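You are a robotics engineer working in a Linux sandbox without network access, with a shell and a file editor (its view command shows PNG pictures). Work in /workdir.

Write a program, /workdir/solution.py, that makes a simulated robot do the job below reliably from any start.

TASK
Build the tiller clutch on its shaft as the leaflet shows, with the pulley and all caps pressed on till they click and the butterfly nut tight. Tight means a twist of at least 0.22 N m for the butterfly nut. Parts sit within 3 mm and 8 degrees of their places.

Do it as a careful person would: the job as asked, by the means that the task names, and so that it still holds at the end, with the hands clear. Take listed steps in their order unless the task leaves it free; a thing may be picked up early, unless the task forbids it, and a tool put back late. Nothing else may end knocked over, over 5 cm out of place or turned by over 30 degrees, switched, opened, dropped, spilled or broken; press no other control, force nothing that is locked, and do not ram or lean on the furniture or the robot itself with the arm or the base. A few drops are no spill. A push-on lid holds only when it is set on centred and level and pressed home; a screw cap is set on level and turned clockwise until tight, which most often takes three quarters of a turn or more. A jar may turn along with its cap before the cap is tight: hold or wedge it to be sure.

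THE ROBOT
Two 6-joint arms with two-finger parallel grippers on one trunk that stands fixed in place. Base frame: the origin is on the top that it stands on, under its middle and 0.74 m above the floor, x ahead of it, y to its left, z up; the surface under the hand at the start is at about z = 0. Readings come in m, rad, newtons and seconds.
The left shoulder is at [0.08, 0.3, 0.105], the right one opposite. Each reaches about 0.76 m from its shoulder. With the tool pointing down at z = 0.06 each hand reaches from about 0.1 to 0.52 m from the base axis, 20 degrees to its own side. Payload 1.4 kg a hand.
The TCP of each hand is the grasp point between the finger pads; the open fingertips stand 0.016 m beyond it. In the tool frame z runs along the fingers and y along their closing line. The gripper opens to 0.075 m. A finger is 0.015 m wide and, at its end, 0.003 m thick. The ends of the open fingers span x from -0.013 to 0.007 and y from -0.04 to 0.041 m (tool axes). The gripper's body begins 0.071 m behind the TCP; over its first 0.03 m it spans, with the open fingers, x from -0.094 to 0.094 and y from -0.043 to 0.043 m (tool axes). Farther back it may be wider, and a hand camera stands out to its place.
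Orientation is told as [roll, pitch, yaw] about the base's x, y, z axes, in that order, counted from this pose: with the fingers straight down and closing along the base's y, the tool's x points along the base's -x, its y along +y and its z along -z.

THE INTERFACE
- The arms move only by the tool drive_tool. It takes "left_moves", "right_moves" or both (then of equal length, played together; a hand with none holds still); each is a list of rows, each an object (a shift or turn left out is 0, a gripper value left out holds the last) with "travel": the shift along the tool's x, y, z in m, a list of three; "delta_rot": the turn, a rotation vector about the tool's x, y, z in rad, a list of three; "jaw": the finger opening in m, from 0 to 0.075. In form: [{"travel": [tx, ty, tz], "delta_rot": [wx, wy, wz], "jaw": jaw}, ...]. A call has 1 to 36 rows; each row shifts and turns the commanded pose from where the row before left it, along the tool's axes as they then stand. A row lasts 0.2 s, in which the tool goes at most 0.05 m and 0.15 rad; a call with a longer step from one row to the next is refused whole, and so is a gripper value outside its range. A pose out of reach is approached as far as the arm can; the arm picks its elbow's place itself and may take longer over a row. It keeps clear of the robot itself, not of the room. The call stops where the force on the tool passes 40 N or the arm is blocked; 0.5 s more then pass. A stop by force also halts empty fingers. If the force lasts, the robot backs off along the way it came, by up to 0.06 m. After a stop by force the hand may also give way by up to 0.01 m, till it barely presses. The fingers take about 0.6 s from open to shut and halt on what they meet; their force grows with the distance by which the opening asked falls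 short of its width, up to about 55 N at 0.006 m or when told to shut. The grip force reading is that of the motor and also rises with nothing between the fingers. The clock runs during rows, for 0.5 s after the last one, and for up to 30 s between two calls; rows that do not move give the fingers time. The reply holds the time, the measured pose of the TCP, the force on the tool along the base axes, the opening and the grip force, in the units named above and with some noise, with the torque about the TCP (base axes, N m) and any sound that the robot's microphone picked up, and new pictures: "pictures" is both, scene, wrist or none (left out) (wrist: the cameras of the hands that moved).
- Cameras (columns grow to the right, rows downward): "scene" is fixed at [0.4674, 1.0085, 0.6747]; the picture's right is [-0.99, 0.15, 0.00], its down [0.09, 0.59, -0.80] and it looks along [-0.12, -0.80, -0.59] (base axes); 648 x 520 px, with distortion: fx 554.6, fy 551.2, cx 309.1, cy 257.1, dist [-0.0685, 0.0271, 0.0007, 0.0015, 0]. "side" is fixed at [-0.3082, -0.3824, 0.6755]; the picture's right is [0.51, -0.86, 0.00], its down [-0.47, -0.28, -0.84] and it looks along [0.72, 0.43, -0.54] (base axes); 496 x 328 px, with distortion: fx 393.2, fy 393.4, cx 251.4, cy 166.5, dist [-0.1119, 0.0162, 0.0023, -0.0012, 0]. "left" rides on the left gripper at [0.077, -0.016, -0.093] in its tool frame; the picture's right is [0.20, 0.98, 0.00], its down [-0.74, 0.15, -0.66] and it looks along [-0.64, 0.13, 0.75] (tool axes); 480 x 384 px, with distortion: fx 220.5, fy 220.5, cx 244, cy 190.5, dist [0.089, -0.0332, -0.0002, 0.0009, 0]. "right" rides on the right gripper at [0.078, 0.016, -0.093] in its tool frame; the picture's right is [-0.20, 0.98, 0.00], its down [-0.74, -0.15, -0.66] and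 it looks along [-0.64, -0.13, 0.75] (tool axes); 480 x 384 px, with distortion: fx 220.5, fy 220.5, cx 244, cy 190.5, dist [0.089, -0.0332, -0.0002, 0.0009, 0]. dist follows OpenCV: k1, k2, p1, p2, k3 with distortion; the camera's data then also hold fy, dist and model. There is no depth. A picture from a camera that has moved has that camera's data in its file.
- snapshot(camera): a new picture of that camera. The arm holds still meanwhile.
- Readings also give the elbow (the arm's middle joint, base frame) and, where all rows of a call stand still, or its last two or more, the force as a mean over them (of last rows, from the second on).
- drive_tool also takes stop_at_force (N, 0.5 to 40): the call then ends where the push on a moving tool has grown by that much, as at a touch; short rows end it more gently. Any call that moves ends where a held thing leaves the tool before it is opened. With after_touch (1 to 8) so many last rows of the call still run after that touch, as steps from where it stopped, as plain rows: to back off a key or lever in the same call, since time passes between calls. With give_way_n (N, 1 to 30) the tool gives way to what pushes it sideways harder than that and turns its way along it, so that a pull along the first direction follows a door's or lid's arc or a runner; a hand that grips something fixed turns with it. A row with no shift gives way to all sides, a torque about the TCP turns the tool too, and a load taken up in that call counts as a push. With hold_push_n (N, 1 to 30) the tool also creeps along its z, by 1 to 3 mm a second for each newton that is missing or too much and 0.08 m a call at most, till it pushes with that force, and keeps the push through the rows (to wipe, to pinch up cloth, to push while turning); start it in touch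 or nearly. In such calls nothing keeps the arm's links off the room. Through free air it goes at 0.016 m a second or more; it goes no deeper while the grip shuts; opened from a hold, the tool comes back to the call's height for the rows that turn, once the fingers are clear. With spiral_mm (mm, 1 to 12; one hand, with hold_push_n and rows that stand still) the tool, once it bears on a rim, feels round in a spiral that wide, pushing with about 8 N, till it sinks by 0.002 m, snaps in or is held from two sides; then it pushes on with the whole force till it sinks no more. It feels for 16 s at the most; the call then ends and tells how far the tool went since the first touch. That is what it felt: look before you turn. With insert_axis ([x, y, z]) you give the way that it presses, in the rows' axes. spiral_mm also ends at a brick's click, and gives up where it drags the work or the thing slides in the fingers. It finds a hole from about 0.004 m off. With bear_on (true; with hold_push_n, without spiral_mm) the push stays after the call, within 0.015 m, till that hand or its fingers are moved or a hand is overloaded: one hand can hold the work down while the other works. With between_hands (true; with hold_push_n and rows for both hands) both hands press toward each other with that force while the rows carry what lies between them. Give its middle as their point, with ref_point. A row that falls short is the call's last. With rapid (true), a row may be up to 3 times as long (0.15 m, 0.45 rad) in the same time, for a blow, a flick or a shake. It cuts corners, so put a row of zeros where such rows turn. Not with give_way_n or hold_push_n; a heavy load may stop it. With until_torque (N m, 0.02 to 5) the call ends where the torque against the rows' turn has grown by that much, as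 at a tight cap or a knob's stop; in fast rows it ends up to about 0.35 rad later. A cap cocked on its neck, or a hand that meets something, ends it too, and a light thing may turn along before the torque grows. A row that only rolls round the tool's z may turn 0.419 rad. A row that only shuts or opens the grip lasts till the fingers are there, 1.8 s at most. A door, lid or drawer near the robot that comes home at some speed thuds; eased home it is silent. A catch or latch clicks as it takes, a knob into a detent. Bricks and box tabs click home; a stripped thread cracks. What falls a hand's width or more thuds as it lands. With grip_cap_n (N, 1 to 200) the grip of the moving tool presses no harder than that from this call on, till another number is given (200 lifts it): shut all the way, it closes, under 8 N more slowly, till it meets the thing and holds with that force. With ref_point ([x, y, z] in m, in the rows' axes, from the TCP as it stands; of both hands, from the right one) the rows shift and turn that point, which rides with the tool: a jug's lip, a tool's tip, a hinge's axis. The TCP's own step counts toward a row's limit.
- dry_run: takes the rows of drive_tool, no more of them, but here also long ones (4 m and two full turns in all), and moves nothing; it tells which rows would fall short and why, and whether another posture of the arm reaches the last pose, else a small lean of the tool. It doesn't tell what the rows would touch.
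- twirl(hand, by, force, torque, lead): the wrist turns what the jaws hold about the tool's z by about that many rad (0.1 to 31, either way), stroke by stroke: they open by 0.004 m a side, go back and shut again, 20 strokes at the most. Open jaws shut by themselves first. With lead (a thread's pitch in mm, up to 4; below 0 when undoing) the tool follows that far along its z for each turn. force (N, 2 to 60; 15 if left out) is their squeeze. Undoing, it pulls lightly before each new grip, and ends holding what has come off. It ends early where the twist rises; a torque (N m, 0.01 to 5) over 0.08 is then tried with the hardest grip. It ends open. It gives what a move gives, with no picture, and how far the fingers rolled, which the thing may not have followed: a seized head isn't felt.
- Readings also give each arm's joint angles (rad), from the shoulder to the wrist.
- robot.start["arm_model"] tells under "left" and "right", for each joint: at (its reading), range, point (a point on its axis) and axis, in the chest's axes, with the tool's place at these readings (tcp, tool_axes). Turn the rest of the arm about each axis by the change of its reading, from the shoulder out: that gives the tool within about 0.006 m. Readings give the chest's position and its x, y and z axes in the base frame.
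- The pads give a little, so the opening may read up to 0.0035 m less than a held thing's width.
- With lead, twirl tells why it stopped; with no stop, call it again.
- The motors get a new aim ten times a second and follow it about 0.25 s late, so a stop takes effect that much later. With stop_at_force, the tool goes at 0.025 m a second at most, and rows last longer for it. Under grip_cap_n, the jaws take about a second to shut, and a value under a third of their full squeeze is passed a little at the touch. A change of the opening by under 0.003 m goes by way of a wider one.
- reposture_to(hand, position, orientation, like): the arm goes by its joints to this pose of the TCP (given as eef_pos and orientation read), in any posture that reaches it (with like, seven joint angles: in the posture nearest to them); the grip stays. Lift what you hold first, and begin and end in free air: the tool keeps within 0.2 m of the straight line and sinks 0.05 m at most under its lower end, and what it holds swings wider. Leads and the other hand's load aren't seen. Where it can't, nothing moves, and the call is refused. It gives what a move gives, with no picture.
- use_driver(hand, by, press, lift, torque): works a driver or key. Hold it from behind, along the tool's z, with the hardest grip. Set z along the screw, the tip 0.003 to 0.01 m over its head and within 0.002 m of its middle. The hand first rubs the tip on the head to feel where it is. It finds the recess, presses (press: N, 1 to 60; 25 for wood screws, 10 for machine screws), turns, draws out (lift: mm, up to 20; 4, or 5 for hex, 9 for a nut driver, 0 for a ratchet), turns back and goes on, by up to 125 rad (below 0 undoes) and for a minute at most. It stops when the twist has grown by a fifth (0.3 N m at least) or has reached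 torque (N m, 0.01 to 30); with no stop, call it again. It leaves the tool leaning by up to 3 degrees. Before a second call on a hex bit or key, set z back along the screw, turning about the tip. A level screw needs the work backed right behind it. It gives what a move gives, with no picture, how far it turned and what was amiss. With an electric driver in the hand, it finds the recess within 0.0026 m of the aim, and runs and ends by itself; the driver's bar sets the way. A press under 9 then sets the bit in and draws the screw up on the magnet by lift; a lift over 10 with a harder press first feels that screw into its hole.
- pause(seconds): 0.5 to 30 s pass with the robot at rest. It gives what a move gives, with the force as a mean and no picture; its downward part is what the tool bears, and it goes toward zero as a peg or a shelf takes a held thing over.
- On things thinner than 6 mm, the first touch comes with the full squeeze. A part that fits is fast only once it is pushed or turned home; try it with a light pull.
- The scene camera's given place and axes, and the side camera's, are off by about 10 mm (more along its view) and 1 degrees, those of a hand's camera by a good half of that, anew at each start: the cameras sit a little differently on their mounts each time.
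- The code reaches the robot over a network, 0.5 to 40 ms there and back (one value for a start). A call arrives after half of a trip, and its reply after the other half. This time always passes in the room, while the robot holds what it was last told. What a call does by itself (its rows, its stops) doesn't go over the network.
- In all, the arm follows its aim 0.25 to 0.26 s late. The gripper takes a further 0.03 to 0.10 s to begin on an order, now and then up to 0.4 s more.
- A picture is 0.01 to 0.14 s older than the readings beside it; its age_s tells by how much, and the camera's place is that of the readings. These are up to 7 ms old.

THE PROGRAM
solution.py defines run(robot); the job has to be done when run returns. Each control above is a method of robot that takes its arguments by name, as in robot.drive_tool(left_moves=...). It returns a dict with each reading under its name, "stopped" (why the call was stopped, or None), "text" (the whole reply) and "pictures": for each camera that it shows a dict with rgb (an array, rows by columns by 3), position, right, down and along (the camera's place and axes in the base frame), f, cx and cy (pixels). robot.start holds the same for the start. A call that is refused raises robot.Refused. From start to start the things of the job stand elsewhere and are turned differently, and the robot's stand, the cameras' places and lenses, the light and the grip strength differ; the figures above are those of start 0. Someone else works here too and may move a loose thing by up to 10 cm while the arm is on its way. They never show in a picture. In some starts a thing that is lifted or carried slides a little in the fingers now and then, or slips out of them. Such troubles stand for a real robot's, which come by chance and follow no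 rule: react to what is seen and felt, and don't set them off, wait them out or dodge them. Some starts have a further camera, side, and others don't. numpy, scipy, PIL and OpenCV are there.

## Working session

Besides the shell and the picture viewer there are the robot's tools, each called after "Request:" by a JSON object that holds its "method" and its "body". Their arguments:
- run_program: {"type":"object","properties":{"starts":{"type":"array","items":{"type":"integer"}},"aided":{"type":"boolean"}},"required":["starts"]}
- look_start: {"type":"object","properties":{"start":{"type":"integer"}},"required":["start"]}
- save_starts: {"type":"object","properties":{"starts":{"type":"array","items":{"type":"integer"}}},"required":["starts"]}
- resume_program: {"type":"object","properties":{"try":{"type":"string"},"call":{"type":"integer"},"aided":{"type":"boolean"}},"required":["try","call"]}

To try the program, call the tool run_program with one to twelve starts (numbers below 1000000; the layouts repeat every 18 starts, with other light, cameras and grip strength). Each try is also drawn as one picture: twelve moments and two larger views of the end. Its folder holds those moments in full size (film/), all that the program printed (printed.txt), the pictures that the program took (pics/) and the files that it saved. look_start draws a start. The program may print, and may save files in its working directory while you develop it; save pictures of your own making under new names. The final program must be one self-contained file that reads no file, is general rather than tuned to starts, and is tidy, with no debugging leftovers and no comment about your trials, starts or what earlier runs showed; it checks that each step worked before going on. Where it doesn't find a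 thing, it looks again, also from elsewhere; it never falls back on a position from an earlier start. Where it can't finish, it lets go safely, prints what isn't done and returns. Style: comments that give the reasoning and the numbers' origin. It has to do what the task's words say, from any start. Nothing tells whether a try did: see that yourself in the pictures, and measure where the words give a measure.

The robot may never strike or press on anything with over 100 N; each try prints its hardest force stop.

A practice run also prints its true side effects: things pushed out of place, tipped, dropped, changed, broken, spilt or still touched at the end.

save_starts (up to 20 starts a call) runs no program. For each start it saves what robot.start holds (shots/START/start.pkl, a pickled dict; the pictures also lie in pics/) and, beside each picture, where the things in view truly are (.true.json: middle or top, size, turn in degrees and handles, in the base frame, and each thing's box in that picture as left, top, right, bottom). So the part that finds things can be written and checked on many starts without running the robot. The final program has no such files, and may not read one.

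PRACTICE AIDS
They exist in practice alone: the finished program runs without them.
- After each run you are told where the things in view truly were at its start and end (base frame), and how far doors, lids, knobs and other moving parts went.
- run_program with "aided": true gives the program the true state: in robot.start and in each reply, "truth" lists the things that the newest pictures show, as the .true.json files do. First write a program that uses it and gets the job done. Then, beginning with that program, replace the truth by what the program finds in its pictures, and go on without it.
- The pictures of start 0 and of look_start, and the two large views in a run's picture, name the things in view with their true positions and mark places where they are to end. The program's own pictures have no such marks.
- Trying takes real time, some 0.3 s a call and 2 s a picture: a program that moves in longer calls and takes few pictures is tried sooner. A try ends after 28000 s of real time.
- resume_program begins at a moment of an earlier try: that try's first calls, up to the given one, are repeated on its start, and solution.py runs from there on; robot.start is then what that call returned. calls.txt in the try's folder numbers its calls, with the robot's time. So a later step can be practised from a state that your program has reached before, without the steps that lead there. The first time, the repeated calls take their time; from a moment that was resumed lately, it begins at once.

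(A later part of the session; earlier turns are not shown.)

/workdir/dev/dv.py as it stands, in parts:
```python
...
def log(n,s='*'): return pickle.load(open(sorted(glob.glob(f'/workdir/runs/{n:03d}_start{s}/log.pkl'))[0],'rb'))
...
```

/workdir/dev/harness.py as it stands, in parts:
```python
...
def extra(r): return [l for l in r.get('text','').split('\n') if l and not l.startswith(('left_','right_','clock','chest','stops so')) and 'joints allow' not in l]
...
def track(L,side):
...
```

Request:
{"method": "resume_program", "body": {"try": "016_start29", "call": 218, "aided": true}}

```text
start 29: the program ran to its end; ended at 385 s after 68 calls; force stops 1, the hardest at 40 N; side effects: none; picture: runs/017_start29/film.png
truly, at the start (base frame, m): clutch shoe middle [0.196, 0.214, 0.007], turned -21.0 degrees; clutch shoe middle [0.432, 0.045, 0.007], turned 177.0 degrees; clutch shoe middle [0.232, 0.436, 0.007], turned -96.0 degrees; thrust washer middle [0.398, 0.227, 0.023], turned -104.0 degrees; bearing sleeve middle [0.422, -0.181, 0.014], turned 136.0 degrees; clutch drum middle [0.309, -0.168, 0.025], turned -88.0 degrees; top washer middle [0.385, 0.173, 0.023], turned -104.0 degrees; pin cap middle [0.251, 0.325, 0.005], turned 177.0 degrees; pin cap middle [0.332, 0.314, 0.005], turned 143.0 degrees; pin cap middle [0.181, 0.136, 0.005], turned 150.0 degrees; belt pulley middle [0.424, -0.274, 0.009], turned -19.0 degrees; butterfly nut middle [0.211, -0.202, 0.011], turned 60.0 degrees; thread cap middle [0.219, -0.065, 0.007], turned 87.0 degrees; washer peg board middle [0.391, 0.2, 0.014], turned -104.0 degrees; clutch leaflet middle [0.594, 0.173, 0.133], turned -94.0 degrees
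truly, at the end (base frame, m): clutch shoe middle [0.302, 0.08, 0.052], turned 95.0 degrees; clutch shoe middle [0.281, 0.033, 0.052], turned -144.0 degrees; thrust washer middle [0.305, 0.05, 0.068], turned -125.0 degrees; bearing sleeve middle [0.305, 0.05, 0.083], turned 175.0 degrees; clutch drum middle [0.305, 0.051, 0.071], turned -61.0 degrees; top washer middle [0.283, -0.007, 0.012], turned 62.0 degrees; pin cap middle [0.272, 0.05, 0.063], turned 137.0 degrees; belt pulley middle [0.305, 0.051, 0.081], turned 29.0 degrees; butterfly nut middle [0.211, -0.202, 0.011], turned 60.0 degrees; thread cap middle [0.219, -0.065, 0.007], turned 87.0 degrees; washer peg board middle [0.39, 0.201, 0.014], turned -103.0 degrees; clutch leaflet middle [0.594, 0.173, 0.133], turned -94.0 degrees
drum gap 40.0 at [ 1.39 -0.36  1.48] 2nd look [-0.19 -0.15  0.98] open 0.0295 0.0295 49.7 inhand [ 0.28  0.04 -0.19] ['taken']
  hover gap 7.5 slid [-0.07  0.03  0.15] base [1.18 0.88 0.71] 0.74 35
   down 57 [-0.9   0.02 56.58] [ 0.9  1.9 -2.1] []
   down 49 [-0.91  0.41 48.51] [ 2.   2.5 -2.2] []
   down -10 [-0.41  1.11 -0.87] [-1.1 -2.6 -2.5] []
  truth (array([ 0.6,  1.4, 71. ]), -62.0, 0)
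== ck 240 
pulley gap 14.3 at [-0.46 -0.07 -0.47] 2nd look [-0.26  0.98  0.37] open 0.0546 0.0546 49.7 inhand [ 0.16  0.07 -0.43] ['taken']
  hover gap 1.2 slid [ 0.17  0.03 -0.19] base [ 0.16  0.7  -0.23] 0.68 67
   down 52 [-1.64 -0.28 51.71] [ 0.1 -1.3 -0.7] []
   down 44 [ 1.69  1.39 44.25] [1.  0.2 0.3] []
   down -10 [ 0.15 -0.6  -2.25] [-0.3 -1.6  5.7] []
   press [ 0.08 -0.55 -2.45] [-1.  -0.6  8.3] []
   press [-0.01 -0.58 -2.45] [-0.4  0.8 10.3] ['heard: snap']
   unload [-0.11 -0.27 -2.03] [-0.7 -2.7  2. ]
  truth (array([ 0.6,  1.4, 81. ]), 29.0, 0)
== ck 262 
top washer gap 7.3 at [1.07 0.43 2.02] 2nd look [ 0.09  0.9  -0.3 ] open 0.0267 0.0267 50.2 inhand [-0.2  -0.05 -0.07] ['taken']
  hover gap 0.9 slid [-0.06 -0.08  0.24] base [ 0.58  0.47 -0.36] 0.7 100
   down 28 [ 2.31  0.85 25.8 ] [ 0.  -0.8  1.1] []
   down 20 [ 2.88  0.93 25.5 ] [ 0.2 -1.5  5.7] []
   spiral [ 2.72  1.63 25.24] [-2.1  0.7  9.8] ['the left tool went since the first touch: [0.0, -0.0001, -0.0002]']
   down -10 [ 2.86  1.97 21.45] [-4.6  4.7 23.8] []
  truth (array([-21.4, -56.6,  12. ]), 62.0, 180)
== ck 286 
{'drive_tool': (53, 93), 'snapshot': (15, 12)} cpu 2
```

```bash
cd /workdir/dev; python3 - <<'E'
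from harness import *
L=log(17)
for p,r in zip(L,L[1:]):
    if r.get('stopped') or 'spiral_mm' in r['args'] or r['n']>281: print(r['n'],r['name'],r.get('clock'),r.get('stopped'),r.get('left_eef_pos'),r.get('left_contact_force'),r.get('right_eef_pos'),r.get('right_contact_force'),extra(r))
E
sed -n '258,264p;278,284p' ../runs/017_start29/calls.txt
```

```text
282 drive_tool 379.3 None [0.3039, 0.0614, 0.1297] [-2.1, 0.7, 9.8] [0.2138, -0.4009, 0.3109] [-0.1, -0.8, 0.8] ['the left tool went since the first touch: [0.0, -0.0001, -0.0002]']
283 drive_tool 382.3 None [0.3043, 0.0612, 0.1258] [-4.6, 4.7, 23.8] [0.2138, -0.4009, 0.3109] [-0.1, -1.6, 0.0] []
284 drive_tool 383.2 stopped in row 1 (left hand): the force on the tool passed its limit at 40 N (the readings are from after the stop); the commanded pose is now the measured one [0.2991, 0.0652, 0.104] [0.5, 0.6, 2.4] [0.2138, -0.4011, 0.3109] [-0.9, -0.4, 0.2] ['heard: snap', 'stopped in row 1 (left hand): the force on the tool passed its limit at 40 N (the readings are from after the stop); the commanded pose is now the measured one']
285 drive_tool 384.7 None [0.2993, 0.066, 0.1374] [-1.8, 1.3, -0.7] [0.2138, -0.401, 0.3109] [0.1, -0.2, 0.0] []
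286 snapshot None None None None None None ['taken']
258 335.7 s drive_tool
259 336.4 s drive_tool
260 337.8 s drive_tool
261 339.5 s drive_tool
262 339.5 s snapshot
263 343.8 s drive_tool
264 346.9 s drive_tool
278 359.8 s drive_tool
279 359.8 s snapshot
280 361.0 s drive_tool
281 362.3 s drive_tool
282 379.3 s drive_tool
283 382.3 s drive_tool
284 383.2 s drive_tool
```

View /workdir/view/a.png

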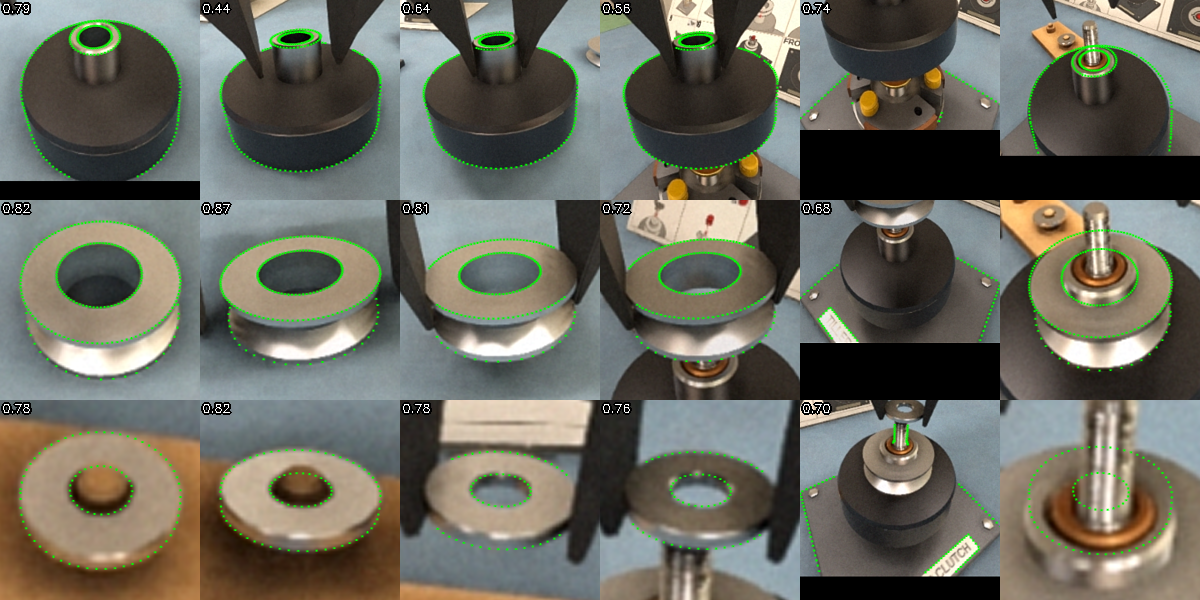

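```bash
cd /workdir/dev; python3 - <<'E'
from harness import *
for n,side,sel in ((10,'left',lambda r:r['tag']=='touch' and r['n']>163),(14,'left',lambda r:165<r['n']<172),(17,'left',lambda r:r['n'] in(282,283)),(17,'right',lambda r:255<r['n']<260)):
    L=log(n); L[0]=dict(L[0],pictures=log(10)[0]['pictures']); L[0]={**log(10)[0],**L[0]} if n==10 else dict(next(r for r in L[1:] if 'left_eef_pos' in r),pictures=L[0]['pictures'],args={})
    I=[i for i,r in enumerate(L) if i and sel(r)]
    O=track([dict(L[I[0]],pictures=L[0]['pictures'],args={side+'_moves':[{}]})]+[L[i] for i in I[1:]],side)
    print(n,side); print(np.c_[(O[:,6:12]-O[:,:6])/DEG,O[:,12:18]])
E
```

```text
10 left
[[ 0.    0.01 -0.02  0.02 -0.    0.    0.18  0.44  0.23 -0.17 -0.11  0.03]
 [ 0.01 -0.04  0.1  -0.05 -0.    0.01  0.11  1.17  1.07 -0.   -0.04  0.02]
 [ 0.04  0.04  0.25 -0.27 -0.01  0.03  0.44  1.18  1.02 -0.08 -0.25  0.06]
 [ 0.03  0.13  0.38 -0.5  -0.01  0.03  0.18  0.82  0.66 -0.11 -0.05 -0.02]
 [ 0.03  0.21  0.52 -0.72 -0.01  0.03  0.03  1.3   0.98 -0.24  0.01  0.01]
 [ 0.03  0.29  0.64 -0.92 -0.    0.03 -0.1   1.33  0.83 -0.37  0.06 -0.03]
 [-0.01  0.37  0.78 -1.15 -0.01 -0.02  0.3   1.69  1.68  0.05 -0.12  0.01]
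 [-0.06  0.47  0.91 -1.37 -0.11 -0.07  0.36  1.91  1.76 -0.07 -0.14 -0.03]
 [ 0.11 -1.09 -0.79  0.44  0.07 -0.14  0.38 -0.15 -0.18  0.01 -0.25  0.06]]
14 left
[[-0.    0.02 -0.02  0.03 -0.01 -0.   -0.82  0.22  0.41  0.19  0.36 -0.15]
 [-0.19  0.35  0.39 -0.1  -0.12 -0.18 -0.04  1.37  0.59 -0.33  0.01  0.03]
 [-0.17  0.56  1.26 -1.16 -0.12 -0.16 -0.34  2.77  1.97  0.04  0.08 -0.03]
 [-0.15  1.07  1.62 -1.64 -0.06 -0.19 -0.6   3.5   2.61  0.06  0.12 -0.07]
 [-0.15  1.47  2.05 -2.39 -0.29 -0.77 -0.34  3.6   2.1  -0.4  -0.08 -0.11]
 [-0.16  0.8  -0.46  0.8  -0.3  -0.78 -0.87  0.35 -0.44 -0.6   0.21 -0.11]]
17 left
[[ 0.   -0.03  0.04 -0.04  0.01  0.    0.29  3.22  2.38 -0.1  -0.11  0.07]
 [ 0.17  3.65  2.06 -1.65 -0.43  0.01 -0.04  7.88  5.3  -0.71  0.07 -0.03]]
17 right
[[-0.    0.01 -0.01  0.01 -0.   -0.    0.29  2.15  1.14 -0.29 -0.14  0.03]
 [ 0.03  0.41  0.44 -0.51  0.09 -0.02 -0.22  3.19  1.98 -0.11  0.06  0.  ]
 [ 0.02  1.22  0.28 -0.47  0.07 -0.02 -0.32  4.    2.95  0.35  0.08 -0.04]
 [-0.08  1.08 -1.69  1.55  0.06 -0.05  0.42  0.7  -0.15 -0.63 -0.15  0.03]]
```

```bash
cd /workdir && ls && wc -l src/*.py dev/*.py && cat src/00_head.py src/10_frames.py
```

```text
dev
pics
runs
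shots
solution.py
src
start0
view
    11 src/00_head.py
   160 src/10_frames.py
    83 src/20_shapes.py
   103 src/25_parts.py
    37 src/27_kinds.py
   128 src/30_views.py
   247 src/40_arm.py
    77 src/50_finding.py
   158 src/60_room.py
   104 src/70_bench.py
     5 dev/build.py
    17 dev/calib0.py
    31 dev/cam.py
    33 dev/dims.py
    38 dev/dv.py
    56 dev/edge.py
    59 dev/exp.py
    43 dev/fingfit.py
    21 dev/fiterr.py
    67 dev/fixfit.py
    41 dev/harness.py
    67 dev/kin.py
    41 dev/kinfit.py
  1126 dev/prog.py
    75 dev/sfm.py
     4 dev/sfm2.py
     6 dev/survey.py
     8 dev/sweep.py
     5 dev/t1.py
    33 dev/t2.py
    33 dev/t3.py
    20 dev/t4.py
    16 dev/t5.py
    18 dev/t6.py
     9 dev/t7.py
     4 dev/t8.py
    15 dev/t9.py
     7 dev/v1.py
  3006 total
"""Builds the tiller clutch on its shaft."""

from collections import namedtuple
from copy import copy
from functools import partial

import cv2
import numpy as np
from scipy.sparse.csgraph import dijkstra
from scipy.spatial import cKDTree
from scipy.spatial.transform import Rotation
# --------------------------------------------------------------------------------------------
# Frames. A pose is a 4 x 4 matrix; every helper also takes whole stacks of them.
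# --------------------------------------------------------------------------------------------

MM = 0.001
DEG = np.pi / 180
X, Y, Z = 0, 1, 2


def shift(x=0.0, y=0.0, z=0.0):
    place = np.stack(np.broadcast_arrays(x, y, z), -1)
    pose = np.tile(np.eye(4), place.shape[:-1] + (1, 1))
    pose[..., :3, 3] = place
    return pose


def turn(axis, angle):
    i, j = (axis + 1) % 3, (axis + 2) % 3
    pose = np.tile(np.eye(4), np.shape(angle) + (1, 1))
    pose[..., i, i] = pose[..., j, j] = np.cos(angle)
    pose[..., j, i] = np.sin(angle)
    pose[..., i, j] = -pose[..., j, i]
    return pose


def inverse(pose):
    back = np.zeros_like(pose)
    back[..., :3, :3] = np.swapaxes(pose[..., :3, :3], -1, -2)
    back[..., :3, 3:] = -back[..., :3, :3] @ pose[..., :3, 3:]
    back[..., 3, 3] = 1
    return back


def motion(six):
    """The pose for six numbers: a shift and a rotation vector."""
    six = np.array(six, float)
    pose = shift(six[..., 0], six[..., 1], six[..., 2])
    spin = Rotation.from_rotvec(six[..., 3:].reshape(-1, 3))
    pose[..., :3, :3] = spin.as_matrix().reshape(six.shape[:-1] + (3, 3))
    return pose


def between(first, second):
    """The shift and rotation vector that lead from one pose to another, in the first one's axes."""
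    pose = inverse(first) @ second
    spin = Rotation.from_matrix(pose[..., :3, :3].reshape(-1, 3, 3)).as_rotvec()
    return np.concatenate([pose[..., :3, 3], spin.reshape(pose.shape[:-2] + (3,))], -1)


def carry(pose, points):
    """Points given in a pose's frame, told in the frame that the pose is given in."""
    return np.asarray(points) @ np.swapaxes(pose[..., :3, :3], -1, -2) + pose[..., None, :3, 3]


def flat(x, y, yaw=0.0, z=0.0):
    return shift(x, y, z) @ turn(Z, yaw)


def yaw_of(pose):
    return np.arctan2(pose[..., 1, 0], pose[..., 0, 0])


def lean_of(pose):
    return np.arccos(np.clip(pose[..., 2, 2], -1, 1))


def length(vectors):
    return np.sqrt(np.square(vectors).sum(-1))


def unit(vectors):
    return vectors / np.maximum(length(vectors), 1e-12)[..., None]


def apart(first, second):
    """The distance between two poses as seen from above."""
    return length(first[..., :2, 3] - second[..., :2, 3])


def combinations(*choices):
    """Every way to take one value from each list, as one array for each list."""
    return [values.ravel() for values in np.meshgrid(*choices, indexing="ij")]


def spread(shifts, turns, frame=np.eye(4)):
    """The covariance of a pose that is unsure by so much along and about the axes of frame."""
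    step = 1e-5
    moves = between(np.eye(4), frame @ motion(step * np.eye(6)) @ inverse(frame)) / step
    sigma = np.r_[np.broadcast_to(shifts, 3), np.broadcast_to(turns, 3)]
    return (moves.T * sigma**2) @ moves


# --------------------------------------------------------------------------------------------
# The arm as its motors tell it. Lengths and ranges are those of robot.start["arm_model"].
# --------------------------------------------------------------------------------------------

SHOULDER = 0.02
UPPER_ARM = 0.264
FOREARM = (-0.06, 0.245)
WRIST = 0.074
WRIST_TO_TOOL = shift(0.044, 0, 0.1664)
LOWEST = np.array([-2.58, -1.536, 0.035, -1.536, -1.536, -2.06])
HIGHEST = np.array([2.58, 2.06, 3.05, 1.536, 1.536, 2.06])
DOWNWARD = turn(Y, np.pi)


def links(q):
    """The frames of upper arm, forearm, wrist, hand and tool, in the frame of the arm's foot."""
    upper = turn(Z, q[..., 0]) @ shift(SHOULDER) @ turn(Y, q[..., 1])
    fore = upper @ shift(z=UPPER_ARM) @ turn(Y, q[..., 2])
    wrist = fore @ shift(FOREARM[0], 0, FOREARM[1]) @ turn(Y, q[..., 3])
    hand = wrist @ shift(z=WRIST) @ turn(X, q[..., 4])
    return upper, fore, wrist, hand, hand @ turn(Z, q[..., 5]) @ WRIST_TO_TOOL


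def posture(tool):
    """The elbow-up joint angles for a tool pose in the foot's frame; NaN where it is too far."""
    x, y, z = np.moveaxis((tool @ inverse(WRIST_TO_TOOL))[..., :3, 3], -1, 0)
    swing = np.arctan2(y, x)
    rest = turn(Z, -swing) @ tool
    pitch = np.arctan2(rest[..., 0, 2], rest[..., 2, 2]) % (2 * np.pi)
    out = np.hypot(x, y) - SHOULDER - WRIST * np.sin(pitch)
    up = z - WRIST * np.cos(pitch)
    fore = np.hypot(*FOREARM)
    cosine = (out**2 + up**2 - UPPER_ARM**2 - fore**2) / (2 * UPPER_ARM * fore)
    bend = np.arccos(np.where(abs(cosine) <= 1, cosine, np.nan))
    shoulder = np.arctan2(out, up) - np.arctan2(fore * np.sin(bend), UPPER_ARM + fore * cosine)
    elbow = bend - np.arctan2(*FOREARM)
    side = np.arcsin(np.clip(-rest[..., 1, 2], -1, 1))
    roll = np.arctan2(rest[..., 1, 0], rest[..., 1, 1])
    return np.stack([swing, shoulder, elbow, pitch - shoulder - elbow, side, roll], -1)


def leeway(q):
    """How far the nearest joint is from the end of its range (rad); below zero if beyond."""
    return np.nan_to_num(np.minimum(q - LOWEST, HIGHEST - q).min(-1), nan=-1.0)


def weight_on_joints(q):
    """The torque of the arm's own weight at each joint, from rough link masses in kg."""
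    frames = links(q)
    shoulder, elbow, wrist, hand = (frame[..., :3, 3] for frame in frames[:4])
    axes = [frames[0][..., :3, Y]] * 3 + [frames[3][..., :3, X]]
    masses = (
        (1.5, (shoulder + elbow) / 2, 1),
        (1.0, (elbow + wrist) / 2, 2),
        (0.85, hand - 0.02 * axes[3], 3),
        (0.7, hand + 0.06 * frames[3][..., :3, Z], 4),
    )
    torque = np.zeros(q.shape)
    for mass, centre, bearers in masses:
        for joint in range(bearers):
            lever, axis = centre - frames[joint][..., :3, 3], axes[joint]
            torque[..., joint + 1] += 9.81 * mass * (lever[..., X] * axis[..., Y] - lever[..., Y] * axis[..., X])
    return torque


def hand_at(heading, pitch=0.0, side=0.0):
    """Fingers down with the camera behind the heading, then tipped ahead and to the side."""
    return turn(Z, heading) @ turn(X, side) @ turn(Y, -pitch) @ DOWNWARD
```

```bash
cd /workdir && cat src/20_shapes.py src/25_parts.py src/27_kinds.py
```

```text
# --------------------------------------------------------------------------------------------
# Shapes. A shape is a function that tells which edges are seen from an eye, all in mm in the
# thing's own frame. An edge is a row: a point, the direction of the edge (the thing lies to
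# its left as seen from the eye) and the kind of contrast to expect across it.
# --------------------------------------------------------------------------------------------

ANY, WARMER, BRIGHTER, DARKER = range(4)


def circle(radius, x=0.0, y=0.0):
    return arc(radius, 0, 360, 36, x, y)[:-1]


def arc(radius, first, last, pieces, x=0.0, y=0.0):
    angle = np.linspace(first, last, pieces + 1) * DEG
    return np.c_[x + radius * np.cos(angle), y + radius * np.sin(angle)]


def rectangle(half_x, half_y, x=0.0):
    return np.array([[1, 1], [-1, 1], [-1, -1], [1, -1]]) * [half_x, half_y] + [x, 0.0]


def strokes(starts, ends, kind, gap=1.5):
    """Edge points spread evenly over some straight lines, about gap apart."""
    starts, ends = np.reshape(starts, (-1, 3)), np.reshape(ends, (-1, 3))
    marks = np.r_[0, np.cumsum(length(ends - starts))]
    count = int(np.ceil(marks[-1] / gap))
    along = (np.arange(count) + 0.5) * marks[-1] / max(count, 1)
    line = np.searchsorted(marks, along) - 1
    way = unit(ends - starts)[line]
    return np.c_[starts[line] + way * (along - marks[line])[:, None], way, np.full(count, kind)]


def loop(outline, z, kind, gap=1.5):
    """All of a level, counter-clockwise outline."""
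    corners = np.c_[outline, np.full(len(outline), z)]
    return strokes(corners, np.roll(corners, -1, 0), kind, gap)


def facing(eye, edges):
    """Which points of a loop lie on walls that are turned toward the eye."""
    toward = eye - edges[:, :3]
    return toward[:, X] * edges[:, 4] - toward[:, Y] * edges[:, 3] > 0


def from_side(eye, edges):
    """A level loop as it runs for an eye that may be under it."""
    edges[eye[Z] < edges[:, Z], 3:6] *= -1
    return edges


def prism(eye, outline, low, high, kind, chamfer=0.0, gap=1.5):
    """The silhouette of an upright prism whose upper edge may be chamfered."""
    foot, head = loop(outline, low, kind, gap), loop(outline, high - chamfer, kind, gap)
    foot = foot[facing(eye, foot) == (eye[Z] > low)]
    head = head[facing(eye, head) != (eye[Z] > high)]
    # Where the chamfer is turned away from the eye, its upper edge is the one that shows.
    slope = np.c_[head[:, 4], -head[:, 3], np.ones(len(head))]
    hidden = ((eye - head[:, :3]) * slope).sum(1) < 0
    head[hidden, :3] += chamfer * slope[hidden] * [-1, -1, 1]
    corners = np.c_[outline, np.full(len(outline), low)]
    front = facing(eye, np.c_[corners, np.roll(corners, -1, 0) - corners])
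    rising, falling = corners[~front & np.roll(front, 1)], corners[front & ~np.roll(front, 1)]
    up = [0, 0, high - chamfer - low]
    flanks = strokes(np.r_[rising, falling + up], np.r_[rising + up, falling], kind, gap)
    return np.r_[from_side(eye, foot), from_side(eye, head), flanks]


def bore(eye, outline, low, high, kind=DARKER, gap=1.2):
    """The mouth of a hole, at the end that the eye sees."""
    return from_side(eye, loop(outline, high if eye[Z] > high else low, kind, gap))


def unhidden(eye, edges, posts):
    """The edges that are not behind any upright cylinder (x, y, radius, low, high)."""
    posts, points = np.array(posts, float), edges[:, None, :3]
    ray = eye - points + 1e-9
    ends = np.clip([(posts[:, 3] + 0.3 - points[..., Z]) / ray[..., Z], (posts[:, 4] - 0.3 - points[..., Z]) / ray[..., Z]], 0, 1)
    to_axis = posts[:, :2] - points[..., :2]
    nearest = (to_axis * ray[..., :2]).sum(-1) / np.square(ray[..., :2]).sum(-1)
    nearest = np.clip(nearest, ends.min(0), ends.max(0))
    inside = length(to_axis - nearest[..., None] * ray[..., :2]) < posts[:, 2] - 0.3
    return edges[~(inside & (ends[0] != ends[1])).any(1)]
# --------------------------------------------------------------------------------------------
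# The clutch. All sizes are in mm, measured by fitting these shapes to close pictures.
# --------------------------------------------------------------------------------------------

# The base's frame lies on the table under the shaft, with the label toward -x.
ROTOR_TOP, COLLAR_TOP, SHANK_TOP, SHAFT_TOP = 44.6, 65.0, 96.6, 123.0
PIVOT_TOP, GUIDE_TOP, PIN_CIRCLE = 63.4, 54.7, 33.0
SHOE_ANGLES = (95, 215, 335)
# A shoe's frame lies at the centre of its arc; its holes are 35 degrees to either side.
PIVOT_HOLE, GUIDE_HOLE = arc(PIN_CIRCLE, -35, 35, 1)
PIVOT_PINS = arc(PIN_CIRCLE, 60, 300, 2)
GUIDE_PINS = arc(PIN_CIRCLE, 130, 370, 2)
SHAFT = [(0, 0, 9.8, ROTOR_TOP, COLLAR_TOP), (0, 0, 5.8, COLLAR_TOP, SHANK_TOP), (0, 0, 4.75, SHANK_TOP, SHAFT_TOP)]
PINS = [(x, y, 3.2, ROTOR_TOP, PIVOT_TOP) for x, y in PIVOT_PINS] + [(x, y, 2.25, ROTOR_TOP, GUIDE_TOP) for x, y in GUIDE_PINS]
BASE_POSTS = [(0, 0, 30, 10, 39.6), (0, 0, 42.3, 39.6, ROTOR_TOP)] + SHAFT + PINS
SHOE_OUTLINE = np.r_[arc(41.1, -52, -30, 3), arc(43.9, -30, 48, 12), arc(41.1, 48, 52, 1), arc(23, 52, -52, 10)]


def base_shape(eye, posts=()):
    """The base with its rotor and shaft; posts stand for the things that hide some of it."""
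    far = loop(rectangle(69.85, 75.03), 8.3, WARMER, 4)
    # The plate's near sides show two edges close together, and the fit needs to know of both.
    near = np.r_[loop(rectangle(69.26, 74.12), 0, DARKER, 7), loop(rectangle(68.6, 73.5), 7.5, BRIGHTER, 7)]
    outward = np.c_[near[:, 4], -near[:, 3], near[:, 5]]
    edges = [far[~facing(eye, far)], near[facing(eye - 0.2 * eye[Z] * outward, near)]]
    edges.append(loop(rectangle(6.3, 42.1, -60.9), 10.3, BRIGHTER, 2.8))
    edges.append(prism(eye, circle(42.3), 39.6, ROTOR_TOP, ANY, gap=3.5))
    for x, y, radius, low, high in SHAFT + PINS:
        post = prism(eye, circle(radius, x, y), low + 1, high, DARKER if high == GUIDE_TOP else ANY, 0.5, 2)
        edges.append(post[post[:, Z] > low + 1.1])
    return unhidden(eye, np.concatenate(edges), BASE_POSTS + list(posts))


def shoe_shape(eye):
    holes = [bore(eye, circle(radius, *at), 0, 13, gap=0.6) for radius, at in ((3.6, PIVOT_HOLE), (2.8, GUIDE_HOLE))]
    return np.concatenate([prism(eye, SHOE_OUTLINE, 0, 13, ANY), *holes])


def pin_cap_shape(eye):
    return prism(eye, circle(6.9), 0, 9.65, WARMER, 1.35, 1)


def thread_cap_shape(eye):
    return prism(eye, circle(7.4), 0, 13.8, WARMER, 2.8, 1)


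def sleeve_shape(eye):
    return np.r_[prism(eye, circle(9.85), 0.5, 27.3, WARMER), bore(eye, circle(6.4), 0.5, 27.3)]


def washer_shape(radius, hole, eye):
    return np.r_[prism(eye, circle(radius), 0, 2.9, ANY), bore(eye, circle(hole), 0, 2.9, ANY)]


def pulley_shape(eye):
    edges = [loop(circle(28.05), 17.8, WARMER), prism(eye, circle(28.05), 0, 2.5, ANY, gap=4), bore(eye, circle(15.15), 0, 17.8)]
    return unhidden(eye, np.concatenate(edges), [(0, 0, 28, 15.3, 17.8), (0, 0, 19, 2.5, 15.3)])


def drum_shape(eye):
    edges = [prism(eye, circle(48.5), 0, 27, DARKER, 2.7, 2.5), loop(circle(15.1), 48.8, BRIGHTER, 2), bore(eye, circle(10.2), 0, 48.8)]
    return unhidden(eye, np.concatenate(edges), [(0, 0, 15.1, 27, 48.8)])


def nut_shape(eye):
    return np.r_[loop(circle(8.3), 10, WARMER, 1), bore(eye, circle(5), 0, 10, gap=0.8)]


# Of a finger, in mm in the tool's frame: x, the distance from its inner face, and z.
FINGER_EDGES = np.array([
    [[5.72, 3.04, 15.0], [5.75, 7.31, -8.9]],
    [[6.04, 7.52, -11.0], [5.82, 24.42, -50.8]],
    [[-42.87, 1.72, -24.9], [-7.04, -0.24, 15.0]],
    [[6.03, 0.2, 16.0], [6.03, 2.8, 16.0]],
])
# Its cross sections from the tip to the root: z, the x of its back, and its thickness.
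FINGER_SECTIONS = np.array([[16, -6.3, 3], [-10, -29.5, 7.4], [-28, -46, 15], [-42, -66, 21], [-52, -94, 26]])
FINGER_FRONT = 5.8


def finger_shape(opening, eye):
    ends = FINGER_EDGES + [0, opening / MM / 2, 0]
    mirrored = ends * [1, -1, 1]
    return strokes(np.r_[ends[:, 1], mirrored[:, 0]], np.r_[ends[:, 0], mirrored[:, 1]], DARKER, 1.2)


def finger_corners(opening, z=FINGER_SECTIONS[:, 0]):
    """The corners of both fingers' cross sections at these z, in metres: finger, section, corner."""
    back, thick = (np.interp(-np.asarray(z), -FINGER_SECTIONS[:, 0], FINGER_SECTIONS[:, i]) for i in (1, 2))
    half = opening / MM / 2
    corners = [np.broadcast_arrays(x, y, z) for x in (FINGER_FRONT, back) for y in (half, half + thick)]
    finger = np.transpose(corners, (2, 0, 1)) * MM
    return np.array([finger, finger * [1, -1, 1]])


# The leaflet's frame lies under its middle with y toward its back; the sheet leans that way.
SHEET = shift(0, -0.095, 0.003) @ turn(X, 62 * DEG)
SHEET_HEIGHT = 297


def leaflet_shape(eye):
    edges = loop(rectangle(210, SHEET_HEIGHT / 2) + [0, SHEET_HEIGHT / 2], 0, BRIGHTER, 7)
    return np.c_[carry(SHEET, edges[:, :3] * MM) / MM, edges[:, 3:6] @ SHEET[:3, :3].T, edges[:, 6]]
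# posts: cylinders that enclose the part. width: across the grip. tips: the x and z in the part's
# frame that the fingertips go to. headings: the ways the hand may face, or None for any.
Kind = namedtuple("Kind", "name shape posts width tips headings", defaults=[None])

# Fingers across a shoe's width would foul the shaft, so it is held from end to end.
SHOE = Kind("shoe", shoe_shape, [(x, y, 12.5, 0, 13) for x, y in arc(33, -38, 38, 3)], 64.8, (25.3, 5), (0, np.pi))
PIN_CAP = Kind("pin cap", pin_cap_shape, [(0, 0, 7, 0, 10)], 14, (0, 2.5))
THRUST_WASHER = Kind("thrust washer", partial(washer_shape, 16.75, 6.4), [(0, 0, 17, 0, 3)], 34, (0, -3))
SLEEVE = Kind("bearing sleeve", sleeve_shape, [(0, 0, 10, 0, 28)], 20, (0, 13))
DRUM = Kind("drum", drum_shape, [(0, 0, 48.5, 0, 27), (0, 0, 15, 27, 50)], 30, (0, 32))
PULLEY = Kind("pulley", pulley_shape, [(0, 0, 28, 0, 18)], 56, (0, 1))
TOP_WASHER = Kind("top washer", partial(washer_shape, 13.8, 5.4), [(0, 0, 14, 0, 3)], 28, (0, -3))
NUT = Kind("butterfly nut", nut_shape, [(0, 0, 9, 0, 10), (14, 0, 6, 3, 21), (-14, 0, 6, 3, 21)], 18, (0, 2), (0, np.pi))
THREAD_CAP = Kind("thread cap", thread_cap_shape, [(0, 0, 7.5, 0, 14)], 15, (0, 3))
BOARD = Kind("peg board", None, [(x, 0, 34, 0, 11) for x in (-32, 0, 32)] + [(x, 0, 8, 0, 28) for x in (-28, 28)], 0, None)


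class Thing:
    """A part: its pose in the room, and in the tool's frame (grip) while it is held."""

    def __init__(self, kind, pose=None):
        self.kind, self.pose = kind, pose
        self.grip = None
        self.fitted = False

    def load(self):
        rims = [np.c_[circle(radius, x, y)[::3], np.full(12, low)] for x, y, radius, low, _ in self.kind.posts]
        return carry(self.grip, np.concatenate(rims) * MM)


FINGERTIPS = shift(z=0.016)


def grasp_of(kind, heading, pitch):
    """The tool's pose in a part's frame. A tipped finger's corner dips, so it is held that much higher."""
    x, z = kind.tips
    return shift(x * MM, 0, (z + FINGER_FRONT * abs(np.sin(pitch))) * MM) @ hand_at(heading, pitch) @ inverse(FINGERTIPS)
```

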